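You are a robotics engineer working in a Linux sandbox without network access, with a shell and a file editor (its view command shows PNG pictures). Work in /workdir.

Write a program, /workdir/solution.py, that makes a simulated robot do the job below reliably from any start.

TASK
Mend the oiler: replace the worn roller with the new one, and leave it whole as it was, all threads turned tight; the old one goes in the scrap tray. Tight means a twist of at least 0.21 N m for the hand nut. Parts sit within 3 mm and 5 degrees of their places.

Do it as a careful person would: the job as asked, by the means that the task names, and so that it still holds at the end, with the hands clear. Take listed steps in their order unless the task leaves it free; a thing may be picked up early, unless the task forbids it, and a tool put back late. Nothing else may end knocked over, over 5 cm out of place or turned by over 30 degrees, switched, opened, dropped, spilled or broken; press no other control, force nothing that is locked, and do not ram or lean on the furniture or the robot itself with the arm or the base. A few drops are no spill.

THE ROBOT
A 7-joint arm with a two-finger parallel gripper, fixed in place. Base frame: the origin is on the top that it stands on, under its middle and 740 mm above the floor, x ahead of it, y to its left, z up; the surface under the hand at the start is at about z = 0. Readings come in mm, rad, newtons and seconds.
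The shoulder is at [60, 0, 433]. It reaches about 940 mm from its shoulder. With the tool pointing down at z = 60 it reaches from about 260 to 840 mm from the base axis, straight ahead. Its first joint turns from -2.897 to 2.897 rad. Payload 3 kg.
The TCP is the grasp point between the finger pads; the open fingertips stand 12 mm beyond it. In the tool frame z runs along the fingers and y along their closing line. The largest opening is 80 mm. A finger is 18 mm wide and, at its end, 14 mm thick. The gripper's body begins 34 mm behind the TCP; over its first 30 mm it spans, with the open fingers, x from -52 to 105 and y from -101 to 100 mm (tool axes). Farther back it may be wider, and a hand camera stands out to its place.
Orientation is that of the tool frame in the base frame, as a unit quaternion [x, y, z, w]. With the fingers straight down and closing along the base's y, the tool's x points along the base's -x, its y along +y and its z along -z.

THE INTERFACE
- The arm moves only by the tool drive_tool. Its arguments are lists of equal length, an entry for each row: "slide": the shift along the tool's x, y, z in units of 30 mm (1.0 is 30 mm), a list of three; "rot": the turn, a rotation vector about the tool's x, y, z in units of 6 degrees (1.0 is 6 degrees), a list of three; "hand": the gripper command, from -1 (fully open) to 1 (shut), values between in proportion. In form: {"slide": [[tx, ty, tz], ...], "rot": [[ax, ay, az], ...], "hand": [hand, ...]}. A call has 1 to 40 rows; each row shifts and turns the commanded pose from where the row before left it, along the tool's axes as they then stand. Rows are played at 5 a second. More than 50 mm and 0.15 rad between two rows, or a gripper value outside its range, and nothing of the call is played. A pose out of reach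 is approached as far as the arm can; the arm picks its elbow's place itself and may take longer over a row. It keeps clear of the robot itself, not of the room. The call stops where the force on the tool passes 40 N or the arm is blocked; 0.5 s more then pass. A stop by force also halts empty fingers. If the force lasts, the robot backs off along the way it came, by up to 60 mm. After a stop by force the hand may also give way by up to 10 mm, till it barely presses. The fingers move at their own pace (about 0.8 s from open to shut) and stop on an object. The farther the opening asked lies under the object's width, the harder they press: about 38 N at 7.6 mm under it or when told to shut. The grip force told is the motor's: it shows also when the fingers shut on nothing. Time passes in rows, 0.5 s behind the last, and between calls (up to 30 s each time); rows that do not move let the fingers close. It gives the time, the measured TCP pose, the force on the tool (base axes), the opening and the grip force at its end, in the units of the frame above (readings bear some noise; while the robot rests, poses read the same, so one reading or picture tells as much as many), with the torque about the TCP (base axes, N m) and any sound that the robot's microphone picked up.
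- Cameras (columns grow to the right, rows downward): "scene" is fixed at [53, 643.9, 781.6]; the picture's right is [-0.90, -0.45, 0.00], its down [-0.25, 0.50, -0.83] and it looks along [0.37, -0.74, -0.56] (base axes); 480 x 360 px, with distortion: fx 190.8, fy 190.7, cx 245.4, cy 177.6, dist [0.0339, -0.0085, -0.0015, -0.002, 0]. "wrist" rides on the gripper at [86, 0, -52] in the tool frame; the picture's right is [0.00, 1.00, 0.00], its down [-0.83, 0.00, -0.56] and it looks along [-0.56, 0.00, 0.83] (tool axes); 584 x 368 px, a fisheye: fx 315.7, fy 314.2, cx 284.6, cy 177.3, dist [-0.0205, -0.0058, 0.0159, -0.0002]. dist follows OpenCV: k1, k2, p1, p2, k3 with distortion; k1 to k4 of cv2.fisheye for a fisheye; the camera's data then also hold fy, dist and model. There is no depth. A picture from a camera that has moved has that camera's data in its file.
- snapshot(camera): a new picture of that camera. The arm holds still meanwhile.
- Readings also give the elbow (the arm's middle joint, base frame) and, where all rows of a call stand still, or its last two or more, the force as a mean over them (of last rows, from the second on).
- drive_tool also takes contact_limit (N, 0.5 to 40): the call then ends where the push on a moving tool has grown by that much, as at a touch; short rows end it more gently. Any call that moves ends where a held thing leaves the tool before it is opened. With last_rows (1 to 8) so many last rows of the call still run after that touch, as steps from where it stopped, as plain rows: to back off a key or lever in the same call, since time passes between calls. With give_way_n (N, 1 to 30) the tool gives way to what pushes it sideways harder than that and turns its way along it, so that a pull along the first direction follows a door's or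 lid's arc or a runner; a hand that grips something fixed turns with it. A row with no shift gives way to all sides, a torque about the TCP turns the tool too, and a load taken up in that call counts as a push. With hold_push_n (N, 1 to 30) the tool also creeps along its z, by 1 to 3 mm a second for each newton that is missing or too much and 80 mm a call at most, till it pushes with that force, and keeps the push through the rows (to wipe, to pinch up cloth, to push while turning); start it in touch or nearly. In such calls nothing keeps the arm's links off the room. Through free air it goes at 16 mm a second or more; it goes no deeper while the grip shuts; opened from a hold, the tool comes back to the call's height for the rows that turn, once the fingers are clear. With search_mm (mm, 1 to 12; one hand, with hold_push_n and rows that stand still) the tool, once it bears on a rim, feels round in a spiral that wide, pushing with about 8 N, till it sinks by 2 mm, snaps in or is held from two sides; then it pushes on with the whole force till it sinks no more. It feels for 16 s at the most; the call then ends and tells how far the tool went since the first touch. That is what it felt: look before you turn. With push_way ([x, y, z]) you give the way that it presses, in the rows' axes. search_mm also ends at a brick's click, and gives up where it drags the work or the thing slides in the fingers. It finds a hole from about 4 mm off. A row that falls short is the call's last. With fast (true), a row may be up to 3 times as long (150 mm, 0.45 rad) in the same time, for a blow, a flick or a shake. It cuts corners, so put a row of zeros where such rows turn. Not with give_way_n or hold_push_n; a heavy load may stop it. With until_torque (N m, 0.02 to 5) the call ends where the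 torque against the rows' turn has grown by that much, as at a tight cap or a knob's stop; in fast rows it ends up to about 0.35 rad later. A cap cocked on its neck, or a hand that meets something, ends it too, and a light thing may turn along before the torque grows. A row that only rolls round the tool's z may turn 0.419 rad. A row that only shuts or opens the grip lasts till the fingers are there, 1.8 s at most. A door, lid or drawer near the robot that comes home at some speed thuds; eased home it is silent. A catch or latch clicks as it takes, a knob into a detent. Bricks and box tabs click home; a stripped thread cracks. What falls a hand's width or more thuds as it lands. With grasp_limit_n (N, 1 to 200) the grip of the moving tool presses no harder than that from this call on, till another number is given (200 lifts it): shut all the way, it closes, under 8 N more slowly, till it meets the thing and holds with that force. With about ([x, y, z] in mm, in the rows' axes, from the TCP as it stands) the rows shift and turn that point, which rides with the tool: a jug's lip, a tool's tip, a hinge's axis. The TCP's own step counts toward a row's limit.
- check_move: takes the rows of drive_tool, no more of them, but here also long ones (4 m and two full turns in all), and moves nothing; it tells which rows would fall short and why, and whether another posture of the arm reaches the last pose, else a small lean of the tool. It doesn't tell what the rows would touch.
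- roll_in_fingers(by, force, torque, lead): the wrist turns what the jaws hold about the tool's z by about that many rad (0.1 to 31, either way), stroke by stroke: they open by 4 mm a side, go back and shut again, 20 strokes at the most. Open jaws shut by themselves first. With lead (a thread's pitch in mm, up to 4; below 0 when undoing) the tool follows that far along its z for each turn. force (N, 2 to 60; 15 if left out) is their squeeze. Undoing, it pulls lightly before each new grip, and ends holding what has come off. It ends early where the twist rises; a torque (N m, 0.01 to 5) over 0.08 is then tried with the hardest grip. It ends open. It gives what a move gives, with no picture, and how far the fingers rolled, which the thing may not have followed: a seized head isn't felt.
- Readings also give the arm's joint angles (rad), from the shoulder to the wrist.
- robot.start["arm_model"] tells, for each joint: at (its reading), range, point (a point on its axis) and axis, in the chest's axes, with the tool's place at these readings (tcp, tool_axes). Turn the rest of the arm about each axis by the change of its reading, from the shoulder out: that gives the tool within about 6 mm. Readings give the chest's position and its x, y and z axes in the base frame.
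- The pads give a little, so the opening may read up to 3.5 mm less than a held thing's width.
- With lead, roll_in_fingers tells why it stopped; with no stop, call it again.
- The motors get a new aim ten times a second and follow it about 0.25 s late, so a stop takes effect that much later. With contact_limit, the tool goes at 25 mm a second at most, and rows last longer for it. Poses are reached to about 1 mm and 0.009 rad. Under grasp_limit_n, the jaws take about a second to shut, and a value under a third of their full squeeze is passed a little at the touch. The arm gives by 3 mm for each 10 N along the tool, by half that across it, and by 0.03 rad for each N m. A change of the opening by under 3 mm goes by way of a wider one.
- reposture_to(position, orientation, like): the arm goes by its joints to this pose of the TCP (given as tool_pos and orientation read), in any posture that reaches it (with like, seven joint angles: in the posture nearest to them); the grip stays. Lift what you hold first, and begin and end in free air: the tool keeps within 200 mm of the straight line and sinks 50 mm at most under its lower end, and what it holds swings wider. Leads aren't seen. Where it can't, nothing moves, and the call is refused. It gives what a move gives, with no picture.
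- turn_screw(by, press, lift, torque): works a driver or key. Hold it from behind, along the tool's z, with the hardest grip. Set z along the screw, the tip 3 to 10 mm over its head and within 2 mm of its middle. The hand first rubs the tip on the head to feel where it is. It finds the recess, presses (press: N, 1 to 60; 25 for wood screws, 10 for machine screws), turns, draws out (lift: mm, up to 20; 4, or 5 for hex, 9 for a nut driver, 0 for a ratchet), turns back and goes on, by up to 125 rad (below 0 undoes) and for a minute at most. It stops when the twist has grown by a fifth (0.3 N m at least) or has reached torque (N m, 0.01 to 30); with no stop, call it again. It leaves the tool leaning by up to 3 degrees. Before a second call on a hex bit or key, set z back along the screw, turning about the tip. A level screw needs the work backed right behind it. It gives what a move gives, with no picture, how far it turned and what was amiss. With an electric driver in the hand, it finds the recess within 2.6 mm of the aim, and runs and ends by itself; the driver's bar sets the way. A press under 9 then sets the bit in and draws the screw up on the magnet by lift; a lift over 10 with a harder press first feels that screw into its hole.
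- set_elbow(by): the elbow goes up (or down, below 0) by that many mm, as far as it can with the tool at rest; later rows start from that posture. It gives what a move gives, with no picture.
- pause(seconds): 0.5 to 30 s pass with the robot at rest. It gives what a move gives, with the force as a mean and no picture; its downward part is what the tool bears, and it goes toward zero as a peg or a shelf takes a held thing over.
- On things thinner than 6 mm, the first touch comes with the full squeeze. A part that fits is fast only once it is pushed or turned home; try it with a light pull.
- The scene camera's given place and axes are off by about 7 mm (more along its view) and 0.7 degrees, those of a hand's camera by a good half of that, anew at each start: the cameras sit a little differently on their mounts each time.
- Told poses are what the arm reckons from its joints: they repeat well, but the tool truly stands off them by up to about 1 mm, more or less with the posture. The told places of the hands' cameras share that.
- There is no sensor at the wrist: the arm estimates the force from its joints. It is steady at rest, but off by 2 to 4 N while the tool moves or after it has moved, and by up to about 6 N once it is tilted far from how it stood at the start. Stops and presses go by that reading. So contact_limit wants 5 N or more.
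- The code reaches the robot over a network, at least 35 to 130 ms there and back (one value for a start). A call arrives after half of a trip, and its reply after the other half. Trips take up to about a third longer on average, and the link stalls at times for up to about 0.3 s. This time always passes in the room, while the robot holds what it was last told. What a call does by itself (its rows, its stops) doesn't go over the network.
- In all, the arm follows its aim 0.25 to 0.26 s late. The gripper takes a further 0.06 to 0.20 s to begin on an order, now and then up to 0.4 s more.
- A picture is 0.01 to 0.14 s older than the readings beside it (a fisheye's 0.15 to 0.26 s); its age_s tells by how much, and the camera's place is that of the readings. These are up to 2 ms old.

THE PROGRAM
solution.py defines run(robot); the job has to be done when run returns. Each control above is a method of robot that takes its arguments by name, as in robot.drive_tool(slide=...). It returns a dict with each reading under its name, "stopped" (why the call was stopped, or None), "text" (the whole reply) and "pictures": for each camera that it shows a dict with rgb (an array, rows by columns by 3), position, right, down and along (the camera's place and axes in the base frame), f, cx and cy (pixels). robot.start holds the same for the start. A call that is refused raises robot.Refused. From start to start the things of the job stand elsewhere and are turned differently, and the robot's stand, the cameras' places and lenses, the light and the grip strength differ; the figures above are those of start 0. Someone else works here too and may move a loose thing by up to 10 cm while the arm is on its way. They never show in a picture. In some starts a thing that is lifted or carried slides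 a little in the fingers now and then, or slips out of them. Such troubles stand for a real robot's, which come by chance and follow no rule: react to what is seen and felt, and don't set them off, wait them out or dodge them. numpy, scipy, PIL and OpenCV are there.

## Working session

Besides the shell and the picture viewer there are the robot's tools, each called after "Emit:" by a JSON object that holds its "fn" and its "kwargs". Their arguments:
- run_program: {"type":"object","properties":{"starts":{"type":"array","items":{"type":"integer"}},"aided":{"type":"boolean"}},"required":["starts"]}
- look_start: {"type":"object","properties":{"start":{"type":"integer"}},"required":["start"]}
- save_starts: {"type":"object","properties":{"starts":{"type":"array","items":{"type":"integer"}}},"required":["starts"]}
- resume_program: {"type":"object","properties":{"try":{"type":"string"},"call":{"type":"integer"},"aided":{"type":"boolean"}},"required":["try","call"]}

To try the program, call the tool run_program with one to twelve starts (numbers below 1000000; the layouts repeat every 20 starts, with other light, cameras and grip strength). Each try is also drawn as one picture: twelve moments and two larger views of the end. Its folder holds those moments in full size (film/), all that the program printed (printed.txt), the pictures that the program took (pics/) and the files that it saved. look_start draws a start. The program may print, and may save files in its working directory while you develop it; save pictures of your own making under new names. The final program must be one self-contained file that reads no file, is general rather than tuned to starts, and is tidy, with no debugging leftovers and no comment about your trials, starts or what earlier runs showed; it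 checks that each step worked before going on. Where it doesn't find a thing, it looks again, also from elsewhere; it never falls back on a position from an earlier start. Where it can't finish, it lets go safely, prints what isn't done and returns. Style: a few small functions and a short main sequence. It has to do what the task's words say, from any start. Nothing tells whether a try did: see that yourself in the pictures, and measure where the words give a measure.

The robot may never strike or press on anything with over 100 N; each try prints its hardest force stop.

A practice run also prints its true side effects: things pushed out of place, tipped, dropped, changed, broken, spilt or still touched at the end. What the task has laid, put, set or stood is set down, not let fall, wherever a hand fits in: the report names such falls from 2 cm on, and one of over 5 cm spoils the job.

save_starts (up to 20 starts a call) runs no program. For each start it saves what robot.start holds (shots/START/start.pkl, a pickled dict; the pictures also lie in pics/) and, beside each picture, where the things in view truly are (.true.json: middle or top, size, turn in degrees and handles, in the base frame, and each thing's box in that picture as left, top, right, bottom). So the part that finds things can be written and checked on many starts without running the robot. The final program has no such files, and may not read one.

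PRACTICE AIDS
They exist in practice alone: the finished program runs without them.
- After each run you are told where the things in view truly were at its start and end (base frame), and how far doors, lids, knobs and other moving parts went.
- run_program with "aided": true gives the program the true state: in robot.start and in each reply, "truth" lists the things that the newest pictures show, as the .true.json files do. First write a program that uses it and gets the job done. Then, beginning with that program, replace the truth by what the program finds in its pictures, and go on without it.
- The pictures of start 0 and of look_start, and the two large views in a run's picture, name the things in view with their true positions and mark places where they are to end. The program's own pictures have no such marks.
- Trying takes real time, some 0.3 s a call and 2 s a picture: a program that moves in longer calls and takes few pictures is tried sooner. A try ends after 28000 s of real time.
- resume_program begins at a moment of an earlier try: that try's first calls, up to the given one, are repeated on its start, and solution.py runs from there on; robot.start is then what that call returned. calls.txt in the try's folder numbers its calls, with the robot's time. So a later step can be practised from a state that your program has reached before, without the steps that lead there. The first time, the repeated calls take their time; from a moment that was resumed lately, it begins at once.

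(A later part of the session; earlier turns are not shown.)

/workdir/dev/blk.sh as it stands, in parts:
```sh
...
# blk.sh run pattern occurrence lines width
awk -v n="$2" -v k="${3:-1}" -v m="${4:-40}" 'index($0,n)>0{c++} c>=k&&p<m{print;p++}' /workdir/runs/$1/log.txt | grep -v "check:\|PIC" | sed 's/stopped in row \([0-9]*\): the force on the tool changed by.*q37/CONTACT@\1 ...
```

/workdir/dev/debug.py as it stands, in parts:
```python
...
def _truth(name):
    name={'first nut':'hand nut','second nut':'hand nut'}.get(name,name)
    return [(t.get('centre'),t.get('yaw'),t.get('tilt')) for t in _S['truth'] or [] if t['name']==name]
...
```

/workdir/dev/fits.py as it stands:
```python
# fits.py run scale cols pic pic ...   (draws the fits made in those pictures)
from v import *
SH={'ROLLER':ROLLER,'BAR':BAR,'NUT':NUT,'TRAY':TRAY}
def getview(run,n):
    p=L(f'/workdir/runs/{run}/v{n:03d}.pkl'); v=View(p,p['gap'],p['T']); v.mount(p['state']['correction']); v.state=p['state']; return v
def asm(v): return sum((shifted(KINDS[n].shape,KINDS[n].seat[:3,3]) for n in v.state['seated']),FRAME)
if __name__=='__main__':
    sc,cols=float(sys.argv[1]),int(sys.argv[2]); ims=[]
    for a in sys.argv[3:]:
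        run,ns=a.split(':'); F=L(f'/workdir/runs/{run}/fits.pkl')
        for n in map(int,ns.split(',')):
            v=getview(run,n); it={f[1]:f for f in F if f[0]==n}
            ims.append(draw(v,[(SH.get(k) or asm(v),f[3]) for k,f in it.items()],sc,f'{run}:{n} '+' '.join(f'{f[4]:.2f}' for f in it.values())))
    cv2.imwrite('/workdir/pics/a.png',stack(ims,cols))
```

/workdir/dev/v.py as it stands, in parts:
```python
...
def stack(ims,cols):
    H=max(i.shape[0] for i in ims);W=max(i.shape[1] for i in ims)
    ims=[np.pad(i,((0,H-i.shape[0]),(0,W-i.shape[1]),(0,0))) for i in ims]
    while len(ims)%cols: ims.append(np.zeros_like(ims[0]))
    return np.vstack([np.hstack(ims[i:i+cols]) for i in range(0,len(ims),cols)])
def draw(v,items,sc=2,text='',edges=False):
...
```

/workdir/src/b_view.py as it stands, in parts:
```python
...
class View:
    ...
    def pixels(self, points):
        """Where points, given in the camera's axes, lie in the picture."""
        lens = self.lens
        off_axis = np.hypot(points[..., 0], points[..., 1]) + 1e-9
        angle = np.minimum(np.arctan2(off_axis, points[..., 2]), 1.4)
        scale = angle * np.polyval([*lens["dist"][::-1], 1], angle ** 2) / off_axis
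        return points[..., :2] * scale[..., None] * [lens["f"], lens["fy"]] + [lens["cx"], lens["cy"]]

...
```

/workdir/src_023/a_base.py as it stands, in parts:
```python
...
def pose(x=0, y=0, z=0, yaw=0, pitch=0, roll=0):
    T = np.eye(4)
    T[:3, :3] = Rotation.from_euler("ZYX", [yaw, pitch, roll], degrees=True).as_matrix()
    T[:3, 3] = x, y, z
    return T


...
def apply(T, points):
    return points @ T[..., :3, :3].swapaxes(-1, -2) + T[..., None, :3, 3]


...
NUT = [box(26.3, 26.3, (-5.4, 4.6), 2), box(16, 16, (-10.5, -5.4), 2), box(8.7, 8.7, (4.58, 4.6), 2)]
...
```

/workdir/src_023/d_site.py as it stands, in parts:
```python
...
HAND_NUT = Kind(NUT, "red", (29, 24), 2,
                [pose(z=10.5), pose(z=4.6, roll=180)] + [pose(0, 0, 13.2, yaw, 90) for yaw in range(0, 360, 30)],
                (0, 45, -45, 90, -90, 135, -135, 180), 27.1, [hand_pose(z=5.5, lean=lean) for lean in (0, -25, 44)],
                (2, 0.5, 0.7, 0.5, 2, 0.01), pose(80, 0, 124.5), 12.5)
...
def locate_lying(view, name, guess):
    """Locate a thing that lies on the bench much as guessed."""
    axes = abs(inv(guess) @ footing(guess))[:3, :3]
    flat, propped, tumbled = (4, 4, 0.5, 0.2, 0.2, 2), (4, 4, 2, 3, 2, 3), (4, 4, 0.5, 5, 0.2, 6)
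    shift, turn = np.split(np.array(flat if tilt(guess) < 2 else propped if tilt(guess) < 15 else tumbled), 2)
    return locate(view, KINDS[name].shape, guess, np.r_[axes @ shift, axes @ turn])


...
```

```bash
cd /workdir && sed -n 596,650p runs/023_start51/log.txt | cut -c1-330; echo; sed -n 1205,1222p runs/023_start55/log.txt | cut -c1-220;  sed -n 1398,1412p runs/023_start55/log.txt | cut -c1-220; ls runs/023_start51 | grep -v pkl
```

```text
 901.1 #463 repos n0 [489.0806873761373, -28.10273511282332, 420.0] [0.03269507864009793, 0.9994653730033461, -2.001996170223346e-18, 6.119960349535816e-17] [np.float64(-0.06540181288726063), 0, 0, 2, 0, 1.1, 0] [489.2, -28.5, 419.8] F [-2.0, 1.0, 0.4] Tz -0.1 gap 38.8 0.1   q37 0.159 -0.052 [-0.2 -0.3  0.2  2.5  0.1  1.  -0.1] 
 906.2 #464 drive n14 [329.7, -16.8, 160.5] F [-2.3, -0.5, -0.4] Tz -0.03 gap 38.8 0.0   q37 1.78 -1.763 [-1.4 -0.7  1.8  2.9  1.5  0.6 -1.8] 
 907.0 #465 drive n1 [329.6, -16.9, 160.4] F [-1.3, 0.6, 0.9] Tz -0.04 gap 38.8 0.1   q37 1.78 -1.763  
 908.0 #466 drive n2 [329.6, -16.8, 152.3] F [-0.8, 1.9, 0.6] Tz 0.07 gap 38.8 0.0   q37 1.84 -1.792  
 910.2 #467 drive n8 10 [329.2, -17.3, 129.8] F [-1.9, 1.1, 1.6] Tz -0.03 gap 38.8 0.0   q37 1.988 -1.873  
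 911.3 #468 drive n1 [329.4, -17.4, 129.9] F [1.4, -1.4, 1.4] Tz -0.12 gap 26.9 38.1   q37 1.988 -1.871  
 912.7 #469 drive n4 [328.8, -17.2, 130.0] F [-2.8, 2.4, 3.9] Tz 0.06 gap 26.9 38.0   q37 1.965 -3.079  
 913.7 #470 drive n1 [328.8, -17.2, 130.0] F [-2.3, 1.0, 2.3] Tz 0.05 gap 38.8 0.2   q37 1.967 -3.077  
 916.2 #471 drive n10 15 [329.2, -17.0, 159.9] F [-1.3, 0.7, 0.7] Tz -0.17 gap 38.8 0.0   q37 1.778 -2.985  
 918.0 #472 drive n6 [329.0, -17.4, 160.0] F [-2.7, 2.0, 1.4] Tz -0.21 gap 38.8 0.0   q37 1.777 -0.787  
== straddle ['first nut'] real 1561
 920.0 #473 drive n7 [328.7, -17.5, 420.0] F [-0.2, -0.2, 0.7] Tz -0.1 gap 38.8 0.1   q37 0.717 -0.461  
 922.5 #474 repos n0 [489.08620300207906, -28.018393837952576, 420.0] [0.03259685028872124, 0.9994685814728018, -1.9959814184183974e-18, 6.119979995745062e-17] [np.float64(-0.06520525141292544), 0, 0, 2, 0, 1.1, 0] [489.2, -28.0, 419.1] F [-1.1, -0.7, 0.7] Tz -0.15 gap 38.8 0.2   q37 0.155 -0.049 [-0.2 -0.3  0.2  2.5  0.1  1.  -
 927.6 #475 drive n14 [330.0, -18.7, 160.6] F [-1.7, 1.5, 0.3] Tz -0.15 gap 38.8 0.0   q37 1.784 -1.77 [-1.4 -0.7  1.8  2.9  1.5  0.6 -1.8] 
 928.4 #476 drive n1 [330.2, -18.4, 160.5] F [-1.0, 0.9, 0.9] Tz -0.13 gap 38.8 0.0   q37 1.784 -1.77  
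 929.4 #477 drive n2 [329.9, -17.9, 152.1] F [-3.5, 0.3, 2.1] Tz -0.05 gap 38.8 0.0   q37 1.85 -1.803  
 931.5 #478 drive n8 10 [330.1, -17.9, 129.9] F [-2.1, 2.3, 1.1] Tz -0.07 gap 38.8 0.1   q37 1.997 -1.88  
 948.8 #479 roll_ n0 8 25 1.25 0.38 [330.0, -17.4, 130.7] F [-0.6, -0.4, 1.0] Tz -0.17 gap 26.9 20.5 the force on the tool passed its limit at 40 N (the readings are from after the stop); the  q37 1.967 -1.293 [-1.5 -0.8  2.   2.9  1.7  0.7 -1.3] ['fingers rolled: 3.543']
 949.9 #480 drive n1 [330.0, -17.4, 130.7] F [-1.2, 0.8, 1.8] Tz -0.18 gap 38.8 0.1   q37 1.967 -1.292  
 952.3 #481 drive n9 15 [330.2, -17.2, 160.3] F [-1.2, 0.0, 0.8] Tz -0.19 gap 38.8 0.1   q37 1.777 -1.196  
 953.3 #482 drive n2 [330.1, -17.1, 160.7] F [-1.8, -1.6, -0.7] Tz -0.21 gap 38.8 0.2   q37 1.775 -0.777  
== straddle ['first nut'] real 1616
 955.2 #483 drive n7 [328.9, -17.9, 420.7] F [-0.8, 0.5, 1.5] Tz -0.23 gap 38.8 0.0   q37 0.726 -0.461  
 957.6 #484 repos n0 [489.11065849739714, -27.641323483693206, 420.0] [0.03215770555065059, 0.9994828072426847, -1.9690915585263656e-18, 6.120067103462824e-17] [np.float64(-0.06432650121722792), 0, 0, 2, 0, 1.1, 0] [489.3, -27.5, 419.6] F [-3.6, 0.1, 1.5] Tz -0.07 gap 38.8 0.1   q37 0.154 -0.044 [-0.2 -0.3  0.2  2.5  0.1  1.  -0
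 962.8 #485 drive n14 [328.4, -16.6, 161.2] F [-2.1, 2.0, -0.2] Tz -0.02 gap 38.8 0.1   q37 1.772 -1.766 [-1.4 -0.7  1.8  3.   1.5  0.6 -1.8] 
 963.6 #486 drive n1 [328.4, -16.6, 161.1] F [-2.5, 1.3, -0.3] Tz 0.01 gap 38.8 0.1   q37 1.772 -1.766  
 964.5 #487 drive n2 [329.3, -17.2, 152.2] F [-1.2, 1.1, 1.1] Tz 0.05 gap 38.8 0.0   q37 1.84 -1.801  
 966.7 #488 drive n8 10 [329.4, -17.2, 130.6] F [-0.8, 2.4, 1.2] Tz -0.05 gap 38.8 0.1   q37 1.986 -1.88  
 967.9 #489 drive n1 [329.5, -17.3, 130.6] F [-2.2, 1.7, 4.6] Tz -0.05 gap 26.9 37.7   q37 1.986 -1.878  
 969.3 #490 drive n4 [328.7, -17.1, 130.6] F [-5.5, 4.0, 1.1] Tz -0.1 gap 26.9 38.2   q37 1.962 -3.086  
 971.1 #491 drive n1 [328.7, -17.1, 130.5] F [-0.9, 0.5, 0.8] Tz -0.1 gap 38.8 0.0   q37 1.962 -3.089  
 973.5 #492 drive n9 15 [329.3, -17.4, 160.4] F [-1.8, 1.1, -0.1] Tz -0.22 gap 38.8 0.1   q37 1.773 -2.988  
 975.3 #493 drive n6 [329.1, -17.8, 160.5] F [-2.7, 2.3, -0.3] Tz -0.17 gap 38.8 0.0   q37 1.773 -0.789  
== straddle ['first nut'] real 1633
 977.3 #494 drive n7 [328.9, -18.1, 420.4] F [-1.5, 0.8, 1.2] Tz -0.2 gap 38.8 0.2   q37 0.716 -0.457  
 979.5 #495 repos n0 [489.0989361556366, -27.822706376283485, 419.99999999999994] [0.03236894586229965, 0.9994759883777917, -1.9820262971019616e-18, 6.120025349957499e-17] [np.float64(-0.06474920189785334), 0, 0, 2, 0, 1.1, 0] [489.8, -28.0, 419.8] F [-1.7, -0.2, -0.1] Tz -0.03 gap 38.8 0.0   q37 0.157 -0.052 [-0.2 -0.3  0.2  2.
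 984.8 #496 drive n14 [329.8, -18.1, 159.5] F [-1.3, 0.2, 0.9] Tz -0.05 gap 38.8 0.0   q37 1.782 -1.773 [-1.3 -0.8  1.8  2.9  1.6  0.8 -1.8] 
 985.6 #497 drive n1 [330.0, -17.8, 159.4] F [-2.7, 0.7, 0.8] Tz -0.05 gap 38.8 0.1   q37 1.782 -1.773  
 986.5 #498 drive n2 [330.0, -17.8, 152.3] F [-1.9, -0.1, 1.2] Tz -0.1 gap 38.8 0.1   q37 1.827 -1.796  
 988.7 #499 drive n8 10 [330.1, -17.8, 130.6] F [-1.3, -0.1, 1.1] Tz -0.08 gap 38.8 0.1   q37 1.955 -1.857  
1029.8 #500 roll_ n0 8 25 1.25 0.38 [327.1, -18.2, 130.6] F [-2.7, 2.5, 1.6] Tz -0.05 gap 42.0 0.1 the twist at the wrist rose to the torque asked for  q37 1.946 -1.52 [-1.4 -0.9  1.9  2.9  1.8  0.8 -1.5] ['fingers rolled: 6.632']
1031.1 #501 drive n1 [327.1, -18.2, 130.6] F [-2.2, 2.6, 1.5] Tz -0.08 gap 38.8 0.0   q37 1.946 -1.52  
1033.6 #502 drive n10 15 [327.2, -18.4, 160.6] F [-1.5, 0.8, 1.5] Tz -0.29 gap 38.8 0.0   q37 1.772 -1.44  
1034.6 #503 drive n2 [327.2, -18.5, 160.6] F [-2.3, 2.2, 0.5] Tz -0.1 gap 38.8 0.0   q37 1.772 -0.77  
== straddle ['first nut'] real 1681
1036.6 #504 drive n7 [327.3, -18.9, 420.2] F [-0.6, 1.1, -0.4] Tz 0.09 gap 38.8 0.0   q37 0.737 -0.473  
1039.5 #505 repos n0 [489.0035833496066, -29.256204012093246, 420.0000000000001] [0.0340385665398156, 0.9994205200954773, -2.0842610780274685e-18, 6.119685704685547e-17] [np.float64(-0.06809028590526), 0, 0, 2, 0, 1.1, 0] [489.2, -29.6, 419.4] F [-1.4, 0.2, 0.6] Tz -0.13 gap 38.8 0.0   q37 0.155 -0.045 [-0.2 -0.3  0.2  2.5  0.1 
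1044.7 #506 drive n14 [329.7, -17.5, 160.3] F [-2.9, 0.9, 1.5] Tz -0.1 gap 38.8 0.0   q37 1.782 -1.772 [-1.4 -0.7  1.8  2.9  1.5  0.6 -1.8] 
1045.4 #507 drive n1 [330.0, -17.2, 160.3] F [-2.0, 0.4, 1.7] Tz -0.12 gap 38.8 0.0   q37 1.782 -1.772  
1046.4 #508 drive n2 [329.5, -17.4, 151.5] F [-1.1, 0.4, 2.0] Tz -0.04 gap 38.8 0.1   q37 1.847 -1.806  
1048.6 #509 drive n8 10 [329.7, -17.2, 130.1] F [-1.0, 1.7, 1.9] Tz -0.05 gap 38.8 0.0   q37 1.986 -1.88  
1049.5 #510 drive n1 [329.7, -17.1, 130.2] F [-1.4, 1.2, 1.7] Tz 0.01 gap 26.9 37.9   q37 1.986 -1.878  
1050.7 #511 drive n3 [329.3, -17.7, 130.3] F [-0.3, -0.1, 2.4] Tz 0.21 gap 26.6 38.0   q37 2.002 -1.025  
1051.7 #512 drive n1 [329.3, -17.6, 130.3] F [-2.2, 0.7, 1.8] Tz -0.03 gap 39.5 0.2   q37 2.002 -1.014  
1054.1 #513 drive n9 15 [329.3, -17.1, 159.9] F [-2.3, 2.6, 1.2] Tz -0.2 gap 39.5 0.2   q37 1.789 -0.895  

1733.0 #1095 drive n12 20 [410.5, 335.4, 71.3] F [0.9, 0.4, -4.7] Tz -0.1 gap 39.7 44.8   q37 -0.353 -0.88  
       PIC 203
       locate ROLLER [410.63 333.87  66.31  90.89  -3.02   0.21] moved [ 0.27  0.02  1.68  0.22 -3.08  0.08] q 0.76
       INHAND new roller [-36.69  -0.12   2.03   0.3   10.89   0.37] oil [-139.06  139.14   67.59   90.6    -3.01    0.27] truth [([411.0, 333.0, 65.0], 90.0, 0)]
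== park [] real 2752
1736.2 #1099 drive n4 [409.0, 337.0, 70.3] F [1.7, -0.7, -4.2] Tz -0.17 gap 39.7 45.4   q37 -0.387 -0.826  
       PIC 204
       locate ROLLER [409.32 335.43  65.39  90.39  -0.47  -0.04] moved [ 0.21 -0.18 -0.01 -0.07 -0.39 -0.04] q 0.75
       INHAND new roller [-36.48  -0.3    1.98   0.23  10.5    0.34] oil [-140.36  140.71   66.66   90.1    -0.46    0.01] truth [([410.0, 334.0, 64.0], 90.0, 3)]
1737.8 #1101 drive n2 [409.3, 335.9, 64.7] F [1.1, -0.8, -4.1] Tz -0.08 gap 39.7 44.7   q37 -0.386 -0.82  
1740.7 #1102 drive n12 8 [409.4, 335.8, 27.2] F [0.8, 0.2, -3.7] Tz -0.25 gap 39.7 44.5 stopped in row 12: the force on the tool passed its limit at 40 N (the readings are from a  q37 -0.346 -0.846  
1741.7 #1103 drive n1 [409.5, 335.8, 27.3] F [0.9, 0.2, 0.0] Tz -0.27 gap 59.6 0.0   q37 -0.346 -0.846  
1744.3 #1104 drive n10 15 [410.0, 335.9, 57.5] F [1.5, -0.4, -2.1] Tz -0.08 gap 59.6 0.1   q37 -0.377 -0.836  
1747.9 #1106 drive n14 [401.2, 346.3, 181.3] F [2.2, 0.1, 0.6] Tz -0.06 gap 59.6 0.1   q37 -0.56 -0.925 [ 1.5  0.4 -0.6  2.3 -0.4  0.6 -0.9] 
       PIC 205
   POSTURE new roller [410.23 333.48  20.36  89.95   0.06   0.08] 0.8 truth [([410.0, 332.0, 21.0], 90.0, 0)]
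1754.7 #1109 drive n20 [381.5, 305.6, 151.4] F [0.0, 1.0, -0.4] Tz -0.02 gap 59.6 0.0   q37 -0.443 -0.38 [ 1.3  0.4 -0.4  2.5  0.5  0.3 -0.4] 
       PIC 206
2003.4 #1272 drive n12 20 [416.9, 335.7, 71.9] F [1.5, 0.7, -5.4] Tz -0.12 gap 39.7 44.4   q37 -0.271 -0.792  
       PIC 239
       locate ROLLER [416.53 334.43  67.11  92.06  -2.42  -0.98] moved [ 0.14 -0.06  1.8  -0.82 -2.4  -0.03] q 0.74
       INHAND new roller [-36.38   0.42   2.16  -0.77  11.55   0.49] oil [-133.16  139.67   68.38   91.76   -2.41   -0.93] truth [([417.0, 333.0, 66.0], 91.0, 0)]
== park [] real 3150
2007.0 #1276 drive n6 [430.3, 335.8, 69.5] F [1.4, -0.8, -4.2] Tz -0.19 gap 39.7 45.5   q37 -0.298 -0.785  
       PIC 240
       locate ROLLER [430.23 334.36  65.3   89.88  -0.58  -0.19] moved [ 0.01 -0.42  0.52 -0.07 -0.52 -0.19] q 0.73
       INHAND new roller [-36.26   0.01   2.67  -0.86  11.04   0.31] oil [-119.46  139.53   66.55   89.59   -0.57   -0.14] truth [([431.0, 333.0, 64.0], 89.0, 3)]
2008.6 #1278 drive n2 [429.2, 336.6, 64.0] F [1.3, -0.1, -4.2] Tz -0.05 gap 39.7 44.9   q37 -0.298 -0.782  
2010.8 #1279 drive n12 8 [430.8, 339.2, 55.2] F [1.7, 1.6, 5.8] Tz -0.23 gap 0.0 34.9 stopped in row 6: the force on the tool passed its limit at 40 N (the readings are from af  q37 -0.284 -0.78  
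!! MISHAP in park : it slipped out of the fingers
PRINT The new roller: it slipped out of the fingers.
== recover ['new roller'] real 3163
2012.2 #1280 drive n1 [430.9, 339.2, 55.2] F [2.3, 0.0, -0.8] Tz -0.37 gap 14.9 0.1   q37 -0.284 -0.78  
calls.txt
film
film.png
log.txt
pics
printed.txt
solution.py
```

```bash
cd /workdir && sed -n 375,545p runs/023_start57/log.txt | grep -v "check:\|PIC" | sed 's/stopped in row \([0-9]*\): the force on the tool changed by.*q37/CONTACT@\1 q37/; s/  */ /g; s/q37 [^ ]* [^ ]*//' | cut -c1-200
```

```text
 535.7 #312 drive n10 15 [449.9, 144.5, 170.4] F [-0.7, 0.6, -0.5] Tz -0.03 gap 49.7 0.0  
== is_seated ['oil bar'] real 981
== off_seat ['oil bar'] real 981
 540.4 #314 drive n20 [451.7, 108.7, 232.8] F [1.3, 0.7, 0.8] Tz -0.04 gap 49.7 0.0  [ 0.1 -0. 0.2 2.7 0.4 0.4 -1.7] 
 locate oiler [449.9 144.73 -0.67 0.31 -0.02 -0.05] moved [ 0.23 0.89 -0.4 0.01 -0. -0.03] q 0.53
 locate BAR [450.23 144.61 135.81 0.34 0.02 0.3 ] moved [ 0.38 -0.26 -0.52 0.36 0.04 0.03] q 0.9
 SEATED [ 0.38 -0.26 -0.52 0.36 0.04 0.03]
 SEATED True
== persist ['second nut'] real 989
== take ['second nut'] real 989
 545.1 #318 drive n15 [611.5, 105.6, 86.2] F [0.4, 1.3, 1.7] Tz -0.08 gap 49.7 0.0  [ 0.1 0.7 0.1 2.1 -0.2 0.4 -2.2] 
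 546.4 #319 drive n1 [611.4, 105.5, 86.2] F [-0.2, 1.2, 0.9] Tz -0.07 gap 46.7 0.0  
 locate NUT [614.53 105.6 10.32 148.11 -0.01 -0.23] moved [-2.92 -1.23 -0.44 -0.06 0.01 3.26] q 0.75
 547.8 #321 drive n2 [614.2, 105.3, 81.7] F [0.4, 1.2, 1.3] Tz -0.01 gap 46.7 0.0  
 551.6 #322 drive n16 10 [614.9, 105.6, 16.6] F [0.9, 0.7, 2.4] Tz -0.07 gap 46.7 0.1  [ 0.1 0.9 0.1 2. -0.2 0.3 -2.2] 
 552.8 #323 drive n1 [614.9, 105.6, 16.6] F [1.2, 0.1, 2.1] Tz -0.08 gap 26.2 44.0  
 556.0 #324 drive n13 20 [614.8, 105.7, 61.4] F [0.5, 0.0, -0.1] Tz -0.04 gap 26.2 44.0  [ 0.1 0.8 0.1 2.1 -0.2 0.3 -2.2] 
 locate NUT [616.44 104.78 54.31 148.12 -1.59 -0.1 ] moved [-2.19 -0.28 -1.25 0.06 -1.55 0. ] q 0.62
 locate NUT [614.13 106.1 51.74 148.09 -0.24 -0.38] moved [ 0.47 -0.17 -3.83 -0.22 -0.21 -0.02] q 0.67
 INHAND second nut [-1.87 -0.13 -1.59 -0.43 -1.68 0.03] oil [166.55 -40.09 54.48 147.78 -1.64 -0.15] truth [([612.0, -54.0, 8.0], -5.0, 0), ([613.0, 107.0, 52.0], 40.0, 180)]
== enter [] real 1015
== line_up [] real 1015
 561.8 #327 drive n22 [531.3, 144.1, 158.5] F [2.1, -0.6, -0.5] Tz -0.12 gap 26.2 43.4  [ 0.7 0.4 -0.4 2.4 0.4 0.4 -0. ] 
 locate NUT [530.27 143.97 150.66 0.6 -0.79 -0.04] moved [ 1.05 -0.03 -0.81 0.04 -0.83 0. ] q 0.52
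 locate NUT [531.24 144.07 149.81 0.59 -1.14 0.61] moved [ 2.03 0.06 -1.66 0.69 -1.17 -0. ] q 0.5
 locate NUT [535.96 143.88 150.68 0.43 0.28 -0.98] moved [ 5.31 -0.18 -1.48 -0.9 10.24 -0.01] q 0.46
 locate NUT [527.28 144.01 152.62 0.65 11.03 -0.44] moved [-0.86 0.04 0.54 -0.37 0.99 -0.01] q 0.5
 locate NUT [533.46 143.84 152.3 0.46 -18.96 0.3 ] moved [ 1.76 -0.19 0.47 0.37 3. -0. ] q 0.44
 locate NUT [526.17 144.28 153.34 0.7 12.04 0.26] moved [-0.74 0.32 0.33 0.31 -9.99 -0.03] q 0.47
 locate NUT [535.24 143.78 153.7 0.35 -30.92 -0.8 ] moved [ 2.55 -0.27 0.84 -0.78 4.04 0.02] q 0.44
 locate NUT [532.4 144.07 146.78 0.84 35.8 0.29] moved [ 9.71 0.02 -1.93 0.27 0.77 -0.01] q 0.51
 locate NUT [539.61 143.83 152.31 0.19 -52.74 0.28] moved [ 2.68 -0.24 -3.31 0.19 -2.78 0. ] q 0.42
 locate NUT [521.49 143.23 157.04 1.01 49.18 -0.85] moved [-3.12 -0.64 -1.43 -0.98 -0.85 -0.03] q 0.39
 INHAND second nut [-1.87 -0.13 -1.59 -0.43 -1.68 0.03] oil [ 79.59 -0.48 151.71 0.26 0.05 -0.01] truth [([612.0, -54.0, 8.0], -5.0, 0), ([534.0, 144.0, 149.0], -107.0, 179)]
 locate oiler [450.17 143.41 -0.04 0.34 -0.02 -0.07] moved [ 0.49 -0.43 0.23 -0.01 -0. 0.01] q 0.81
!! MISHAP in line_up : it no longer lies right in the fingers
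!! MISHAP in enter : it no longer lies right in the fingers
PRINT The second nut: it no longer lies right in the fingers.
== recover ['second nut'] real 1031
 566.7 #329 drive n7 25 [531.6, 143.9, 174.2] F [0.0, 0.1, -0.9] Tz -0.06 gap 26.2 44.0  
== park [] real 1038
 571.0 #332 drive n15 [631.8, 44.9, 62.2] F [2.1, 0.8, 1.1] Tz -0.05 gap 26.2 43.9  [ 0.4 0.8 -0.3 2. 0.5 0.4 -0.3] 
 locate NUT [630.46 44.41 54.66 0.26 -0.45 -0.45] moved [ 0.72 -0.4 -0.51 -0.36 -0.37 -0. ] q 0.47
 locate NUT [633.55 44.59 51.53 0.27 0.68 0.91] moved [ 3.81 -0.23 -3.64 0.99 0.75 0.01] q 0.5
 locate NUT [635.46 44.44 55.06 0.19 1.06 -0.16] moved [ 4.43 -0.38 -0.64 -0.08 11.13 0.02] q 0.44
 locate NUT [628.57 44.4 55.7 0.32 10.34 -0.28] moved [ 0.01 -0.4 0.07 -0.21 0.42 0.01] q 0.52
 locate NUT [634.76 44.29 55.55 0.12 -20.68 -0.54] moved [ 2.32 -0.53 -0.24 -0.47 1.4 0.01] q 0.4
 locate NUT [628.05 44.43 56.18 0.46 11.04 -0.66] moved [ 0.84 -0.36 0.04 -0.63 -10.88 -0.01] q 0.52
 locate NUT [635.89 44.35 55.65 -0.06 -28.7 -1.03] moved [ 1.66 -0.48 -0.68 -1.04 6.38 -0.01] q 0.35
 locate NUT [633.65 44.47 49.94 0.48 35.7 0.14] moved [10.6 -0.37 -1.97 0.14 0.77 -0.02] q 0.51
 locate NUT [639.2 44.35 56.39 -0.15 -53.86 -0.16] moved [ 2.37 -0.47 -2.37 -0.24 -3.79 -0.01] q 0.47
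 locate NUT [624.43 45.83 58.85 0.74 52.72 1. ] moved [-0.1 1.08 -0.76 0.82 2.8 0.01] q 0.37
 INHAND second nut [-1.87 -0.13 -1.59 -0.43 -1.68 0.03] oil [ 179.49 -100.15 55.26 -0.08 -0.06 -0.02] truth [([612.0, -54.0, 8.0], -5.0, 0), ([635.0, 45.0, 53.0], -108.0, 179)]
 574.7 #334 drive n2 [632.1, 45.0, 57.6] F [-0.3, -0.7, 0.3] Tz -0.05 gap 26.2 44.0  
 577.7 #335 drive n12 8 [633.0, 45.4, 17.1] F [0.0, 0.5, 2.7] Tz -0.15 gap 26.2 44.6  
 578.7 #336 drive n1 [632.5, 45.3, 15.9] F [1.5, 0.7, 1.5] Tz -0.06 gap 47.0 0.0  
 581.3 #337 drive n10 15 [632.2, 44.5, 45.7] F [1.3, 0.5, -0.1] Tz -0.16 gap 47.0 0.0  
 583.7 #339 drive n9 [648.0, 44.0, 167.2] F [-0.3, -0.3, 0.3] Tz 0.04 gap 47.0 0.2  
 POSTURE second nut [634.28 44.62 10.76 49.73 -0.05 0. ] 0.93 truth [([612.0, -54.0, 8.0], -5.0, 0), ([635.0, 45.0, 8.0], -108.0, 180)]
 588.0 #342 drive n9 [644.7, 44.3, 69.3] F [1.5, 2.2, 0.8] Tz -0.08 gap 47.0 0.0  
 POSTURE second nut [634.52 44.36 4.68 50.48 -0.01 177.83] 0.84 truth [([612.0, -54.0, 8.0], -5.0, 0), ([635.0, 45.0, 8.0], -108.0, 180)]
== take ['second nut'] real 1084
 594.2 #345 drive n12 [635.0, 44.6, 85.7] F [1.5, 0.6, 2.2] Tz -0.08 gap 47.0 0.1  
 595.0 #346 drive n1 [634.9, 44.6, 85.6] F [0.8, 1.1, 1.1] Tz -0.11 gap 47.0 0.1  
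 locate NUT [635.34 44.97 4.42 52.88 0.1 178.23] moved [ 1. 0.23 0.26 0.4 -0.02 -2.4 ] q 0.82
 596.4 #348 drive n2 [635.5, 44.8, 81.4] F [0.2, -0.3, 2.5] Tz -0.02 gap 47.0 0.1  
 600.2 #349 drive n16 10 [635.2, 44.6, 15.8] F [0.7, 0.2, 2.5] Tz 0.02 gap 47.0 0.1  [-0.5 1. 0.5 2.1 0.3 -0.1 -1.4] 
 601.2 #350 drive n1 [635.2, 44.6, 15.8] F [1.5, 0.1, 2.0] Tz 0.04 gap 26.5 44.4  
 604.4 #351 drive n13 20 [635.6, 44.8, 61.2] F [1.5, 0.0, 0.3] Tz -0.12 gap 26.5 43.8  [-0.5 0.9 0.5 2.1 0.3 -0. -1.4] 
 locate NUT [635.9 45.1 49.52 52.84 1.12 178.44] moved [ 0.03 0.15 0.57 0.6 -1.13 0. ] q 0.79
 INHAND second nut [ -4.56 -0.05 -5.27 173.9 0.27 -40.33] oil [185.66 -99.88 49.61 52.5 1.08 178.49] truth [([612.0, -54.0, 8.0], -5.0, 0), ([636.0, 45.0, 53.0], -108.0, 180)]
== park [] real 1105
 613.7 #355 drive n37 [710.2, 33.8, 58.6] F [1.3, -0.4, 1.5] Tz 0.07 gap 26.5 44.6  [ 0. 1.1 -0.2 1.5 1.2 1.2 0.6] 
 locate NUT [709.59 44.5 55.85 -92.53 77.54 176.45] moved [-0.28 0.54 -0.61 0.58 -0.08 0.01] q 0.77
 INHAND second nut [ -4.53 -0.57 -4.58 174.42 0.05 -40.59] oil [ 259.34 -100.92 55.92 -92.96 77.61 176.34] truth [([612.0, -54.0, 8.0], -5.0, 0), ([710.0, 42.0, 56.0], 145.0, 104)]
 615.1 #357 drive n2 [710.7, 34.8, 53.3] F [-0.4, 0.5, 0.4] Tz -0.11 gap 26.5 44.2  
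 618.0 #358 drive n12 8 [711.0, 34.6, 17.5] F [1.1, 0.4, 1.9] Tz 0.01 gap 26.5 44.2 CONTACT@12  
 619.0 #359 drive n1 [710.9, 34.6, 17.3] F [0.4, 0.7, 1.1] Tz -0.04 gap 47.5 0.1  
 621.6 #360 drive n10 15 [710.3, 34.8, 47.4] F [0.4, 0.3, 1.4] Tz -0.02 gap 47.5 0.1  
 626.3 #362 drive n20 [726.4, 43.8, 167.4] F [1.3, -0.3, 0.8] Tz -0.03 gap 47.5 0.1  [ 0.3 1. -0.3 1.1 0.2 1.5 -0.1] 
 POSTURE second nut [712.75 43.15 12.73 10.64 83.36 -81.31] 0.78 truth [([612.0, -54.0, 8.0], -5.0, 0), ([713.0, 41.0, 14.0], -179.0, 90)]
 631.1 #365 drive n9 [723.3, 42.4, 70.6] F [1.4, -0.4, 1.2] Tz -0.09 gap 47.5 0.0  
 POSTURE second nut [ 712.67 42.89 12.8 -165.49 89.4 102.96] 0.86 truth [([612.0, -54.0, 8.0], -5.0, 0), ([713.0, 41.0, 14.0], -179.0, 90)]
== take ['second nut'] real 1149
 638.5 #368 drive n20 [712.9, 42.7, 88.5] F [-1.9, 1.2, -1.8] Tz 0.04 gap 47.5 0.0  [ 0.6 1.1 -0.4 1.5 -0.4 0.9 -0.9] 
 639.2 #369 drive n1 [712.9, 42.7, 88.4] F [-1.3, 1.7, -1.5] Tz 0.0 gap 47.5 0.0  
 locate NUT [712.34 43.34 12.61 69.79 89.78 -21.75] moved [ 0.2 0.32 0.46 0.02 -0.34 -0.67] q 0.8
 640.6 #371 drive n2 [712.3, 43.4, 83.2] F [-0.5, 3.8, -0.6] Tz 0.04 gap 47.5 0.1  
 644.6 #372 drive n17 10 [712.4, 43.1, 18.7] F [-0.9, 2.0, -1.5] Tz 0.0 gap 47.5 0.0  [ 0.6 1.2 -0.4 1.4 -0.4 0.9 -0.9] 
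 645.6 #373 drive n1 [712.3, 43.1, 18.5] F [-0.4, 1.8, -1.6] Tz -0.06 gap 26.5 44.3  
 648.6 #374 drive n12 20 [712.0, 43.1, 63.3] F [-1.3, 1.5, -2.6] Tz 0.0 gap 26.5 44.2  
 locate NUT [712.18 43.18 56.64 115.94 88.56 23.99] moved [ 0.76 -0.24 -0.16 -0.42 -1.44 0. ] q 0.78
 INHAND second nut [ 4.67 -0.19 0.75 -0.19 44.85 0.63] oil [ 261.93 -102.25 56.71 115.15 88.5 23.54] truth [([612.0, -54.0, 8.0], -5.0, 0), ([712.0, 40.0, 57.0], -177.0, 90)]
== enter [] real 1170
== line_up [] real 1170
 657.0 #377 drive n30 [522.2, 144.3, 150.2] F [-1.9, 2.6, 0.6] Tz -0.24 gap 26.5 44.2  [ 1.8 1.1 -1. 2.4 2.8 0.4 -1.5] 
 locate NUT [528.86 144.13 150.15 0.69 -0.18 -0.24] moved [ 0. 0. 0. -0. 0. -0.] q 0.0
 locate NUT [528.86 144.13 150.15 0.69 -0.18 -0.24] moved [ 0. 0. 0. -0. 0. -0.] q 0.0
 locate NUT [528.77 144.13 151.3 0.67 -10.18 -0.33] moved [-0. 0. 0. 0. 0. 0.] q 0.0
 locate NUT [528.75 144.14 148.99 0.73 9.82 -0.15] moved [-0. 0. 0. 0. 0. -0.] q 0.0
 locate NUT [528.39 144.12 152.64 0.67 -22.18 -0.43] moved [ 0. 0. 0. 0. 0. -0.] q 0.0
 locate NUT [528.35 144.14 147.66 0.8 21.82 -0.03] moved [ 0. 0. -0. -0. -0. 0.] q 0.0
 locate NUT [527.68 144.12 153.97 0.69 -35.18 -0.56] moved [ 0. 0. -0. -0. -0. -0.] q 0.0
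 locate NUT [527.62 144.14 146.34 0.92 34.82 0.14] moved [-0. 0. -0. 0. 0. -0.] q 0.0
 locate NUT [526.52 144.11 155.26 0.77 -50.18 -0.75] moved [ 0. 0. 0. -0. -0. -0.] q 0.0
 locate NUT [526.44 144.14 145.07 1.17 49.82 0.44] moved [ 0. 0. 0. 0. -0. -0.] q 0.0
 INHAND second nut [ 4.67 -0.19 0.75 -0.19 44.85 0.63] oil [ 79.23 -0.34 150.39 0.36 -0.16 -0.18] truth [([612.0, -54.0, 8.0], -5.0, 0), ([529.0, 144.0, 147.0], 166.0, 1)]
 locate oiler [450.26 142.96 0.09 0.25 -0.01 -0.07] moved [ 0.58 -0.88 0.35 -0.01 0.01 -0.09] q 0.34
!! MISHAP in line_up : it no longer lies right in the fingers
!! MISHAP in enter : it no longer lies right in the fingers
PRINT The second nut: it no longer lies right in the fingers.
== recover ['second nut'] real 1189
 661.6 #379 drive n8 25 [522.9, 144.6, 175.1] F [-0.4, 2.5, -1.0] Tz -0.45 gap 26.5 43.9  
== park [] real 1195
 667.4 #382 drive n22 [710.1, 39.5, 57.2] F [0.0, 0.0, 0.3] Tz -0.14 gap 26.5 44.2  [ 0.8 1.5 -1.1 1.6 1.8 1.5 -2.4] 
 locate NUT [709.99 44.89 54. 90.25 18.57 -0.15] moved [-0.58 0.35 -1.47 0.14 2.13 -0. ] q 0.75
 INHAND second nut [ 3.22 0.14 0.13 -0.07 46.98 0.58] oil [ 259.74 -100.54 54.07 89.92 18.51 -0.13] truth [([612.0, -54.0, 8.0], -5.0, 0), ([710.0, 44.0, 51.0], -106.0, 20)]
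 668.9 #384 drive n2 [710.5, 39.6, 52.1] F [1.0, 0.1, 1.6] Tz 0.09 gap 26.5 43.9  
 672.1 #385 drive n12 8 [710.3, 39.6, 15.3] F [0.9, -1.8, 0.9] Tz 0.05 gap 26.5 44.0 CONTACT@12  
 673.3 #386 drive n1 [710.3, 40.1, 15.2] F [0.4, -0.1, 1.2] Tz 0.0 gap 47.5 0.1  
 675.9 #387 drive n10 15 [710.4, 40.0, 45.1] F [0.7, 1.7, 1.4] Tz -0.02 gap 47.5 0.1  
 681.2 #389 drive n23 [727.7, 43.5, 167.7] F [1.0, 0.6, -0.5] Tz -0.01 gap 47.5 0.1  [ 0.7 1.5 -1.3 1. 1.1 1.8 -0.4] 
 POSTURE second nut [709.9 38.89 10.57 49.07 0.01 0.04] 0.92 truth [([612.0, -54.0, 8.0], -5.0, 0), ([711.0, 39.0, 8.0], -104.0, 0)]
 686.1 #392 drive n9 [720.8, 38.1, 69.4] F [1.0, 0.5, 0.8] Tz -0.18 gap 47.5 0.0  
 POSTURE second nut [709.5 38.75 10.96 48.15 -0.06 -0.01] 0.91 truth [([612.0, -54.0, 8.0], -5.0, 0), ([711.0, 39.0, 8.0], -104.0, 0)]
== take ['second nut'] real 1237
 691.3 #396 drive n9 [709.6, 39.0, 86.2] F [1.2, 0.8, 0.5] Tz -0.05 gap 47.5 0.1  
 692.1 #397 drive n1 [709.5, 38.8, 86.1] F [0.2, -0.3, 0.5] Tz -0.02 gap 47.5 0.0  
 locate NUT [710.06 38.64 10.98 44.76 -0.16 -0.01] moved [ 0.29 -0.5 0.02 -0. -0.1 -3.39] q 0.92
 693.5 #399 drive n2 [709.7, 38.9, 81.2] F [-0.3, 1.1, 1.9] Tz -0.06 gap 47.5 0.0  
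 697.5 #400 drive n17 10 [710.7, 38.6, 16.4] F [0.6, -0.7, -0.2] Tz 0.05 gap 47.5 0.1  [ 0.9 1.5 -1. 1.5 1.4 1. -1.4] 
 698.7 #401 drive n1 [710.7, 38.8, 16.4] F [-0.4, 0.4, 0.4] Tz 0.08 gap 27.0 44.0  
 701.9 #402 drive n13 20 [710.6, 39.3, 61.3] F [0.5, -0.2, -0.9] Tz -0.19 gap 26.5 43.5  [ 0.9 1.4 -1. 1.6 1.4 1.1 -1.4] 
 locate NUT [710.57 38.69 54.95 44.61 -0.23 0.22] moved [-0.02 -0.89 -0.91 0.24 -0.17 0. ] q 0.91
 INHAND second nut [-0.42 -0.41 -0.85 0.24 -0.49 -0.16] oil [ 260.3 -106.73 55.01 44.28 -0.26 0.28] truth [([612.0, -54.0, 8.0], -5.0, 0), ([711.0, 39.0, 52.0], -89.0, 0)]
== enter [] real 1260
== line_up [] real 1260
 706.4 #405 drive n17 [530.0, 144.4, 157.4] F [0.9, -0.2, -0.1] Tz 0.04 gap 26.5 44.6  [ 1.6 1.1 -1.2 2.3 1.4 1. -0.6] 
 locate NUT [529.84 144.31 151.13 0.41 -0.36 -0.05] moved [ 0.32 0.36 0.07 0.05 -0.44 0. ] q 0.92
 INHAND second nut [-0.1 -0.05 -0.78 0.29 -0.93 -0.16] oil [ 80.21 -0.17 151.37 0.08 -0.34 0.01] truth [([612.0, -54.0, 8.0], -5.0, 0), ([530.0, 145.0, 148.0], -133.0, 1)]
 locate oiler [450.16 143.39 -0.11 0.35 -0.01 -0.04] moved [ 0.48 -0.45 0.16 0.02 0.01 0.01] q 0.81
== slip_on [] real 1270
 708.4 #408 drive n3 [530.6, 144.2, 147.6] F [-0.9, -0.2, 1.1] Tz -0.05 gap 26.5 43.5  
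 710.5 #409 drive n6 8 [529.8, 144.7, 138.2] F [1.4, 0.8, 2.8] Tz 0.09 gap 26.5 43.9 CONTACT@6  
 HEIGHT -4.8 part [-0.48 0.58 -4.83 0.06 -0.34 0.01]
 locate NUT [529.96 144.13 131.76 0.42 -0.7 -0.07] moved [ 0.32 -0.48 -0.17 -0.01 -0.34 0. ] q 0.91
 INHAND second nut [ 0.22 -0.53 -0.94 0.27 -1.27 -0.16] oil [ 80.33 -0.32 132. 0.08 -0.68 -0. ] truth [([612.0, -54.0, 8.0], -5.0, 0), ([530.0, 145.0, 129.0], -133.0, 0)]
 HEIGHT 7.6 part [ 0.33 -0.32 7.5 0.08 -0.68 -0. ]
 712.0 #411 drive n1 [530.7, 143.8, 138.1] F [2.4, 0.9, 1.6] Tz 0.06 gap 47.5 0.0  
```

```bash
cd /workdir && grep -n "PIC\|POSTURE second\|MISHAP\|== " runs/023_start57/log.txt | sed -n '18,60p' | cut -c1-170; grep -n "PIC" runs/023_start57/log.txt | awk -F: '$1>385 && $1<500' | tr '\n' ' '
```

```text
82:       PIC 10
89:== persist ['second nut'] real 245
90:== unscrew ['second nut'] real 245
91:== straddle ['second nut'] real 245
139:       PIC 11
142:== park [] real 424
144:!! MISHAP in park : the arm was stopped on its way
146:== recover ['second nut'] real 434
150:       PIC 12
151:   POSTURE second nut [611.31 105.95  10.81  55.25   0.13   0.08] 0.9 truth [([612.0, -54.0, 8.0], -5.0, 0), ([613.0, 107.0, 8.0], 40.0, 180)]
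153:       PIC 13
154:   POSTURE second nut [611.44 106.27  10.77  54.85  -0.16   0.03] 0.92 truth [([612.0, -54.0, 8.0], -5.0, 0), ([613.0, 107.0, 8.0], 40.0, 180)]
155:== persist ['oil bar'] real 461
156:== take ['oil bar'] real 461
163:       PIC 14
166:== park [] real 480
168:       PIC 15
175:== persist ['pressure roller'] real 507
176:== take ['pressure roller'] real 507
183:       PIC 16
186:== park [] real 527
188:       PIC 17
195:== persist ['worn roller'] real 555
196:== take ['worn roller'] real 555
203:       PIC 18
207:       PIC 19
215:== persist ['new roller'] real 593
216:== take ['new roller'] real 593
218:       PIC 20
220:       PIC 21
222:       PIC 22
224:       PIC 23
228:       PIC 24
230:       PIC 25
232:       PIC 26
234:       PIC 27
237:       PIC 28
241:       PIC 29
247:       PIC 30
250:== park [] real 684
252:       PIC 31
260:       PIC 32
263:       PIC 33
388:       PIC 49 394:       PIC 50 401:       PIC 51 421:       PIC 52 438:       PIC 53 441:       PIC 54 446:       PIC 55 452:       PIC 56 457:       PIC 57 465:       PIC 58 468:       PIC 59 473:       PIC 60 479:       PIC 61 485:       PIC 62 
```

```bash
cd /workdir/dev && python3 fits.py 1.1 3 023_start57:12,13,49,50,54,62
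```

```text
(no output)
```

View /workdir/pics/a.png

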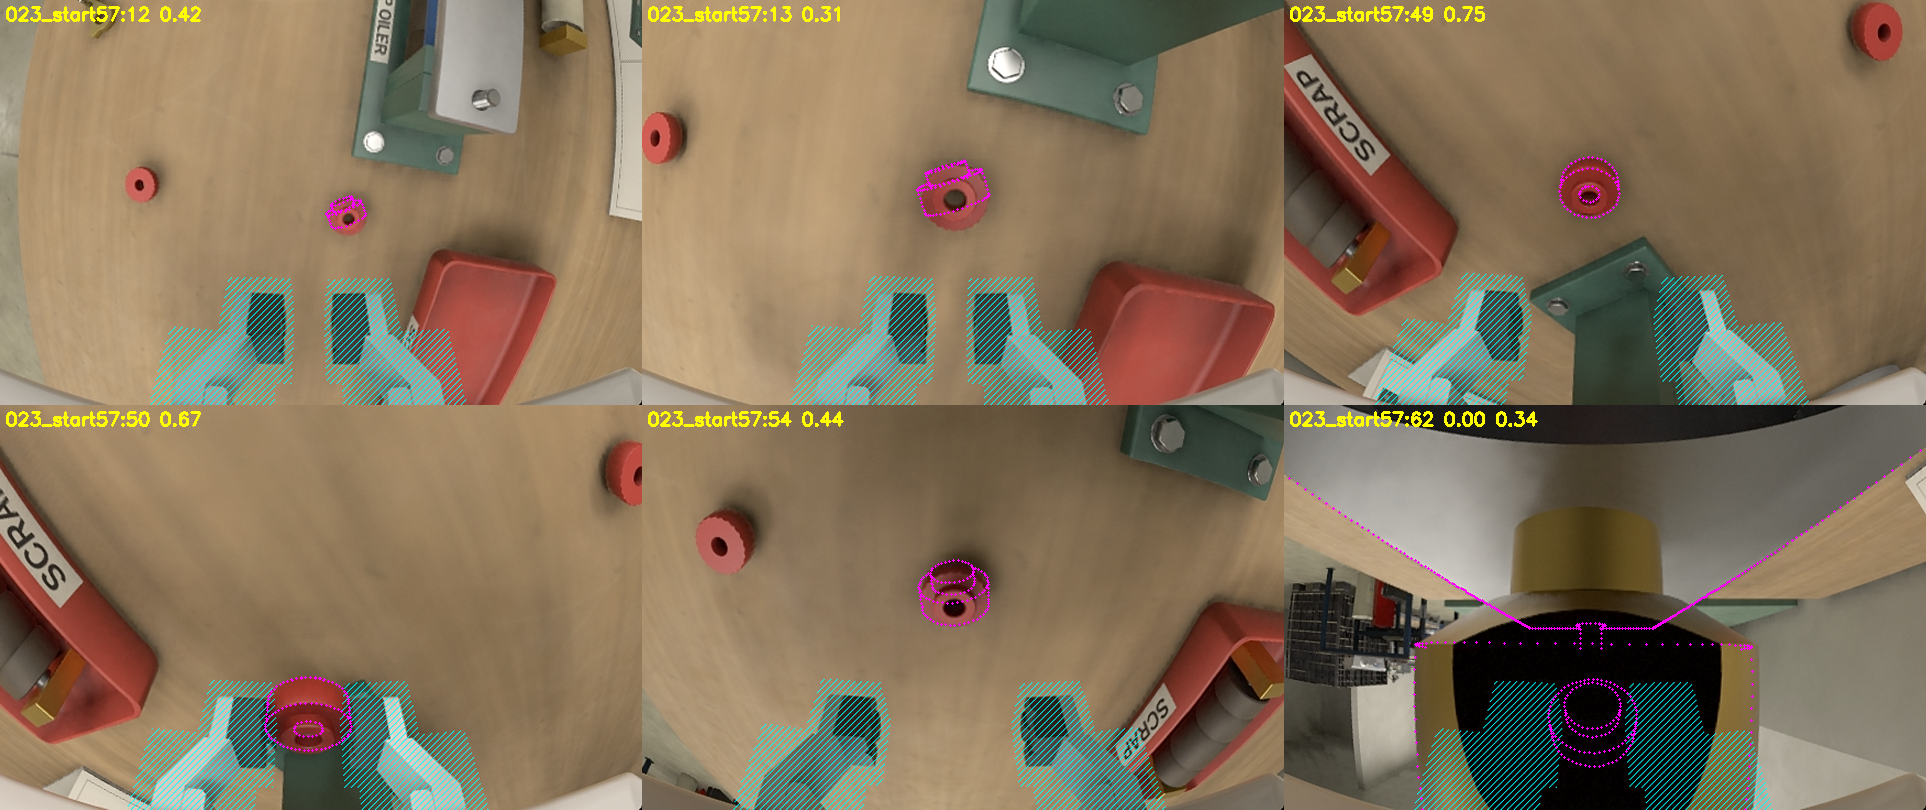

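```bash
cd /workdir/dev && cat > t26.py <<'E'
from fits import *
ims=[]
for run,n in (('023_start57',13),('023_start57',54),('023_start57',12),('023_start57',66)):
    v=getview(run,n); tr=[t for t in v.lens['truth'] if t['name']=='hand nut']
    t=min(tr,key=lambda t:norm(v.pixels(apply(inv(v.camera),np.array([t['centre']])))[0]-[285,177]))
    px=v.pixels(apply(inv(v.camera),np.array([t['centre']])))[0].astype(int)
    row=[]
    for k in (None,0,1):
        if k is None: items=[];q=0
        else:
            T,q=locate_lying(v,'first nut',pose(*t['centre'][:2])@HAND_NUT.postures[k]); items=[(NUT,T)]
        im=draw(v,items,5,'',edges=k is None); x,y=px*5; im=im[y-220:y+220,x-220:x+220].copy(); cv2.putText(im,f"{n} {t['tilt']} k{k} {q:.2f}",(5,20),0,.7,(0,255,255),2); row.append(im)
    ims+=row
cv2.imwrite('/workdir/pics/a.png',stack([ims[i] for i in (0,3,6,9,1,4,7,10,2,5,8,11)],4))
E
python3 t26.py
```

```text
(no output)
```

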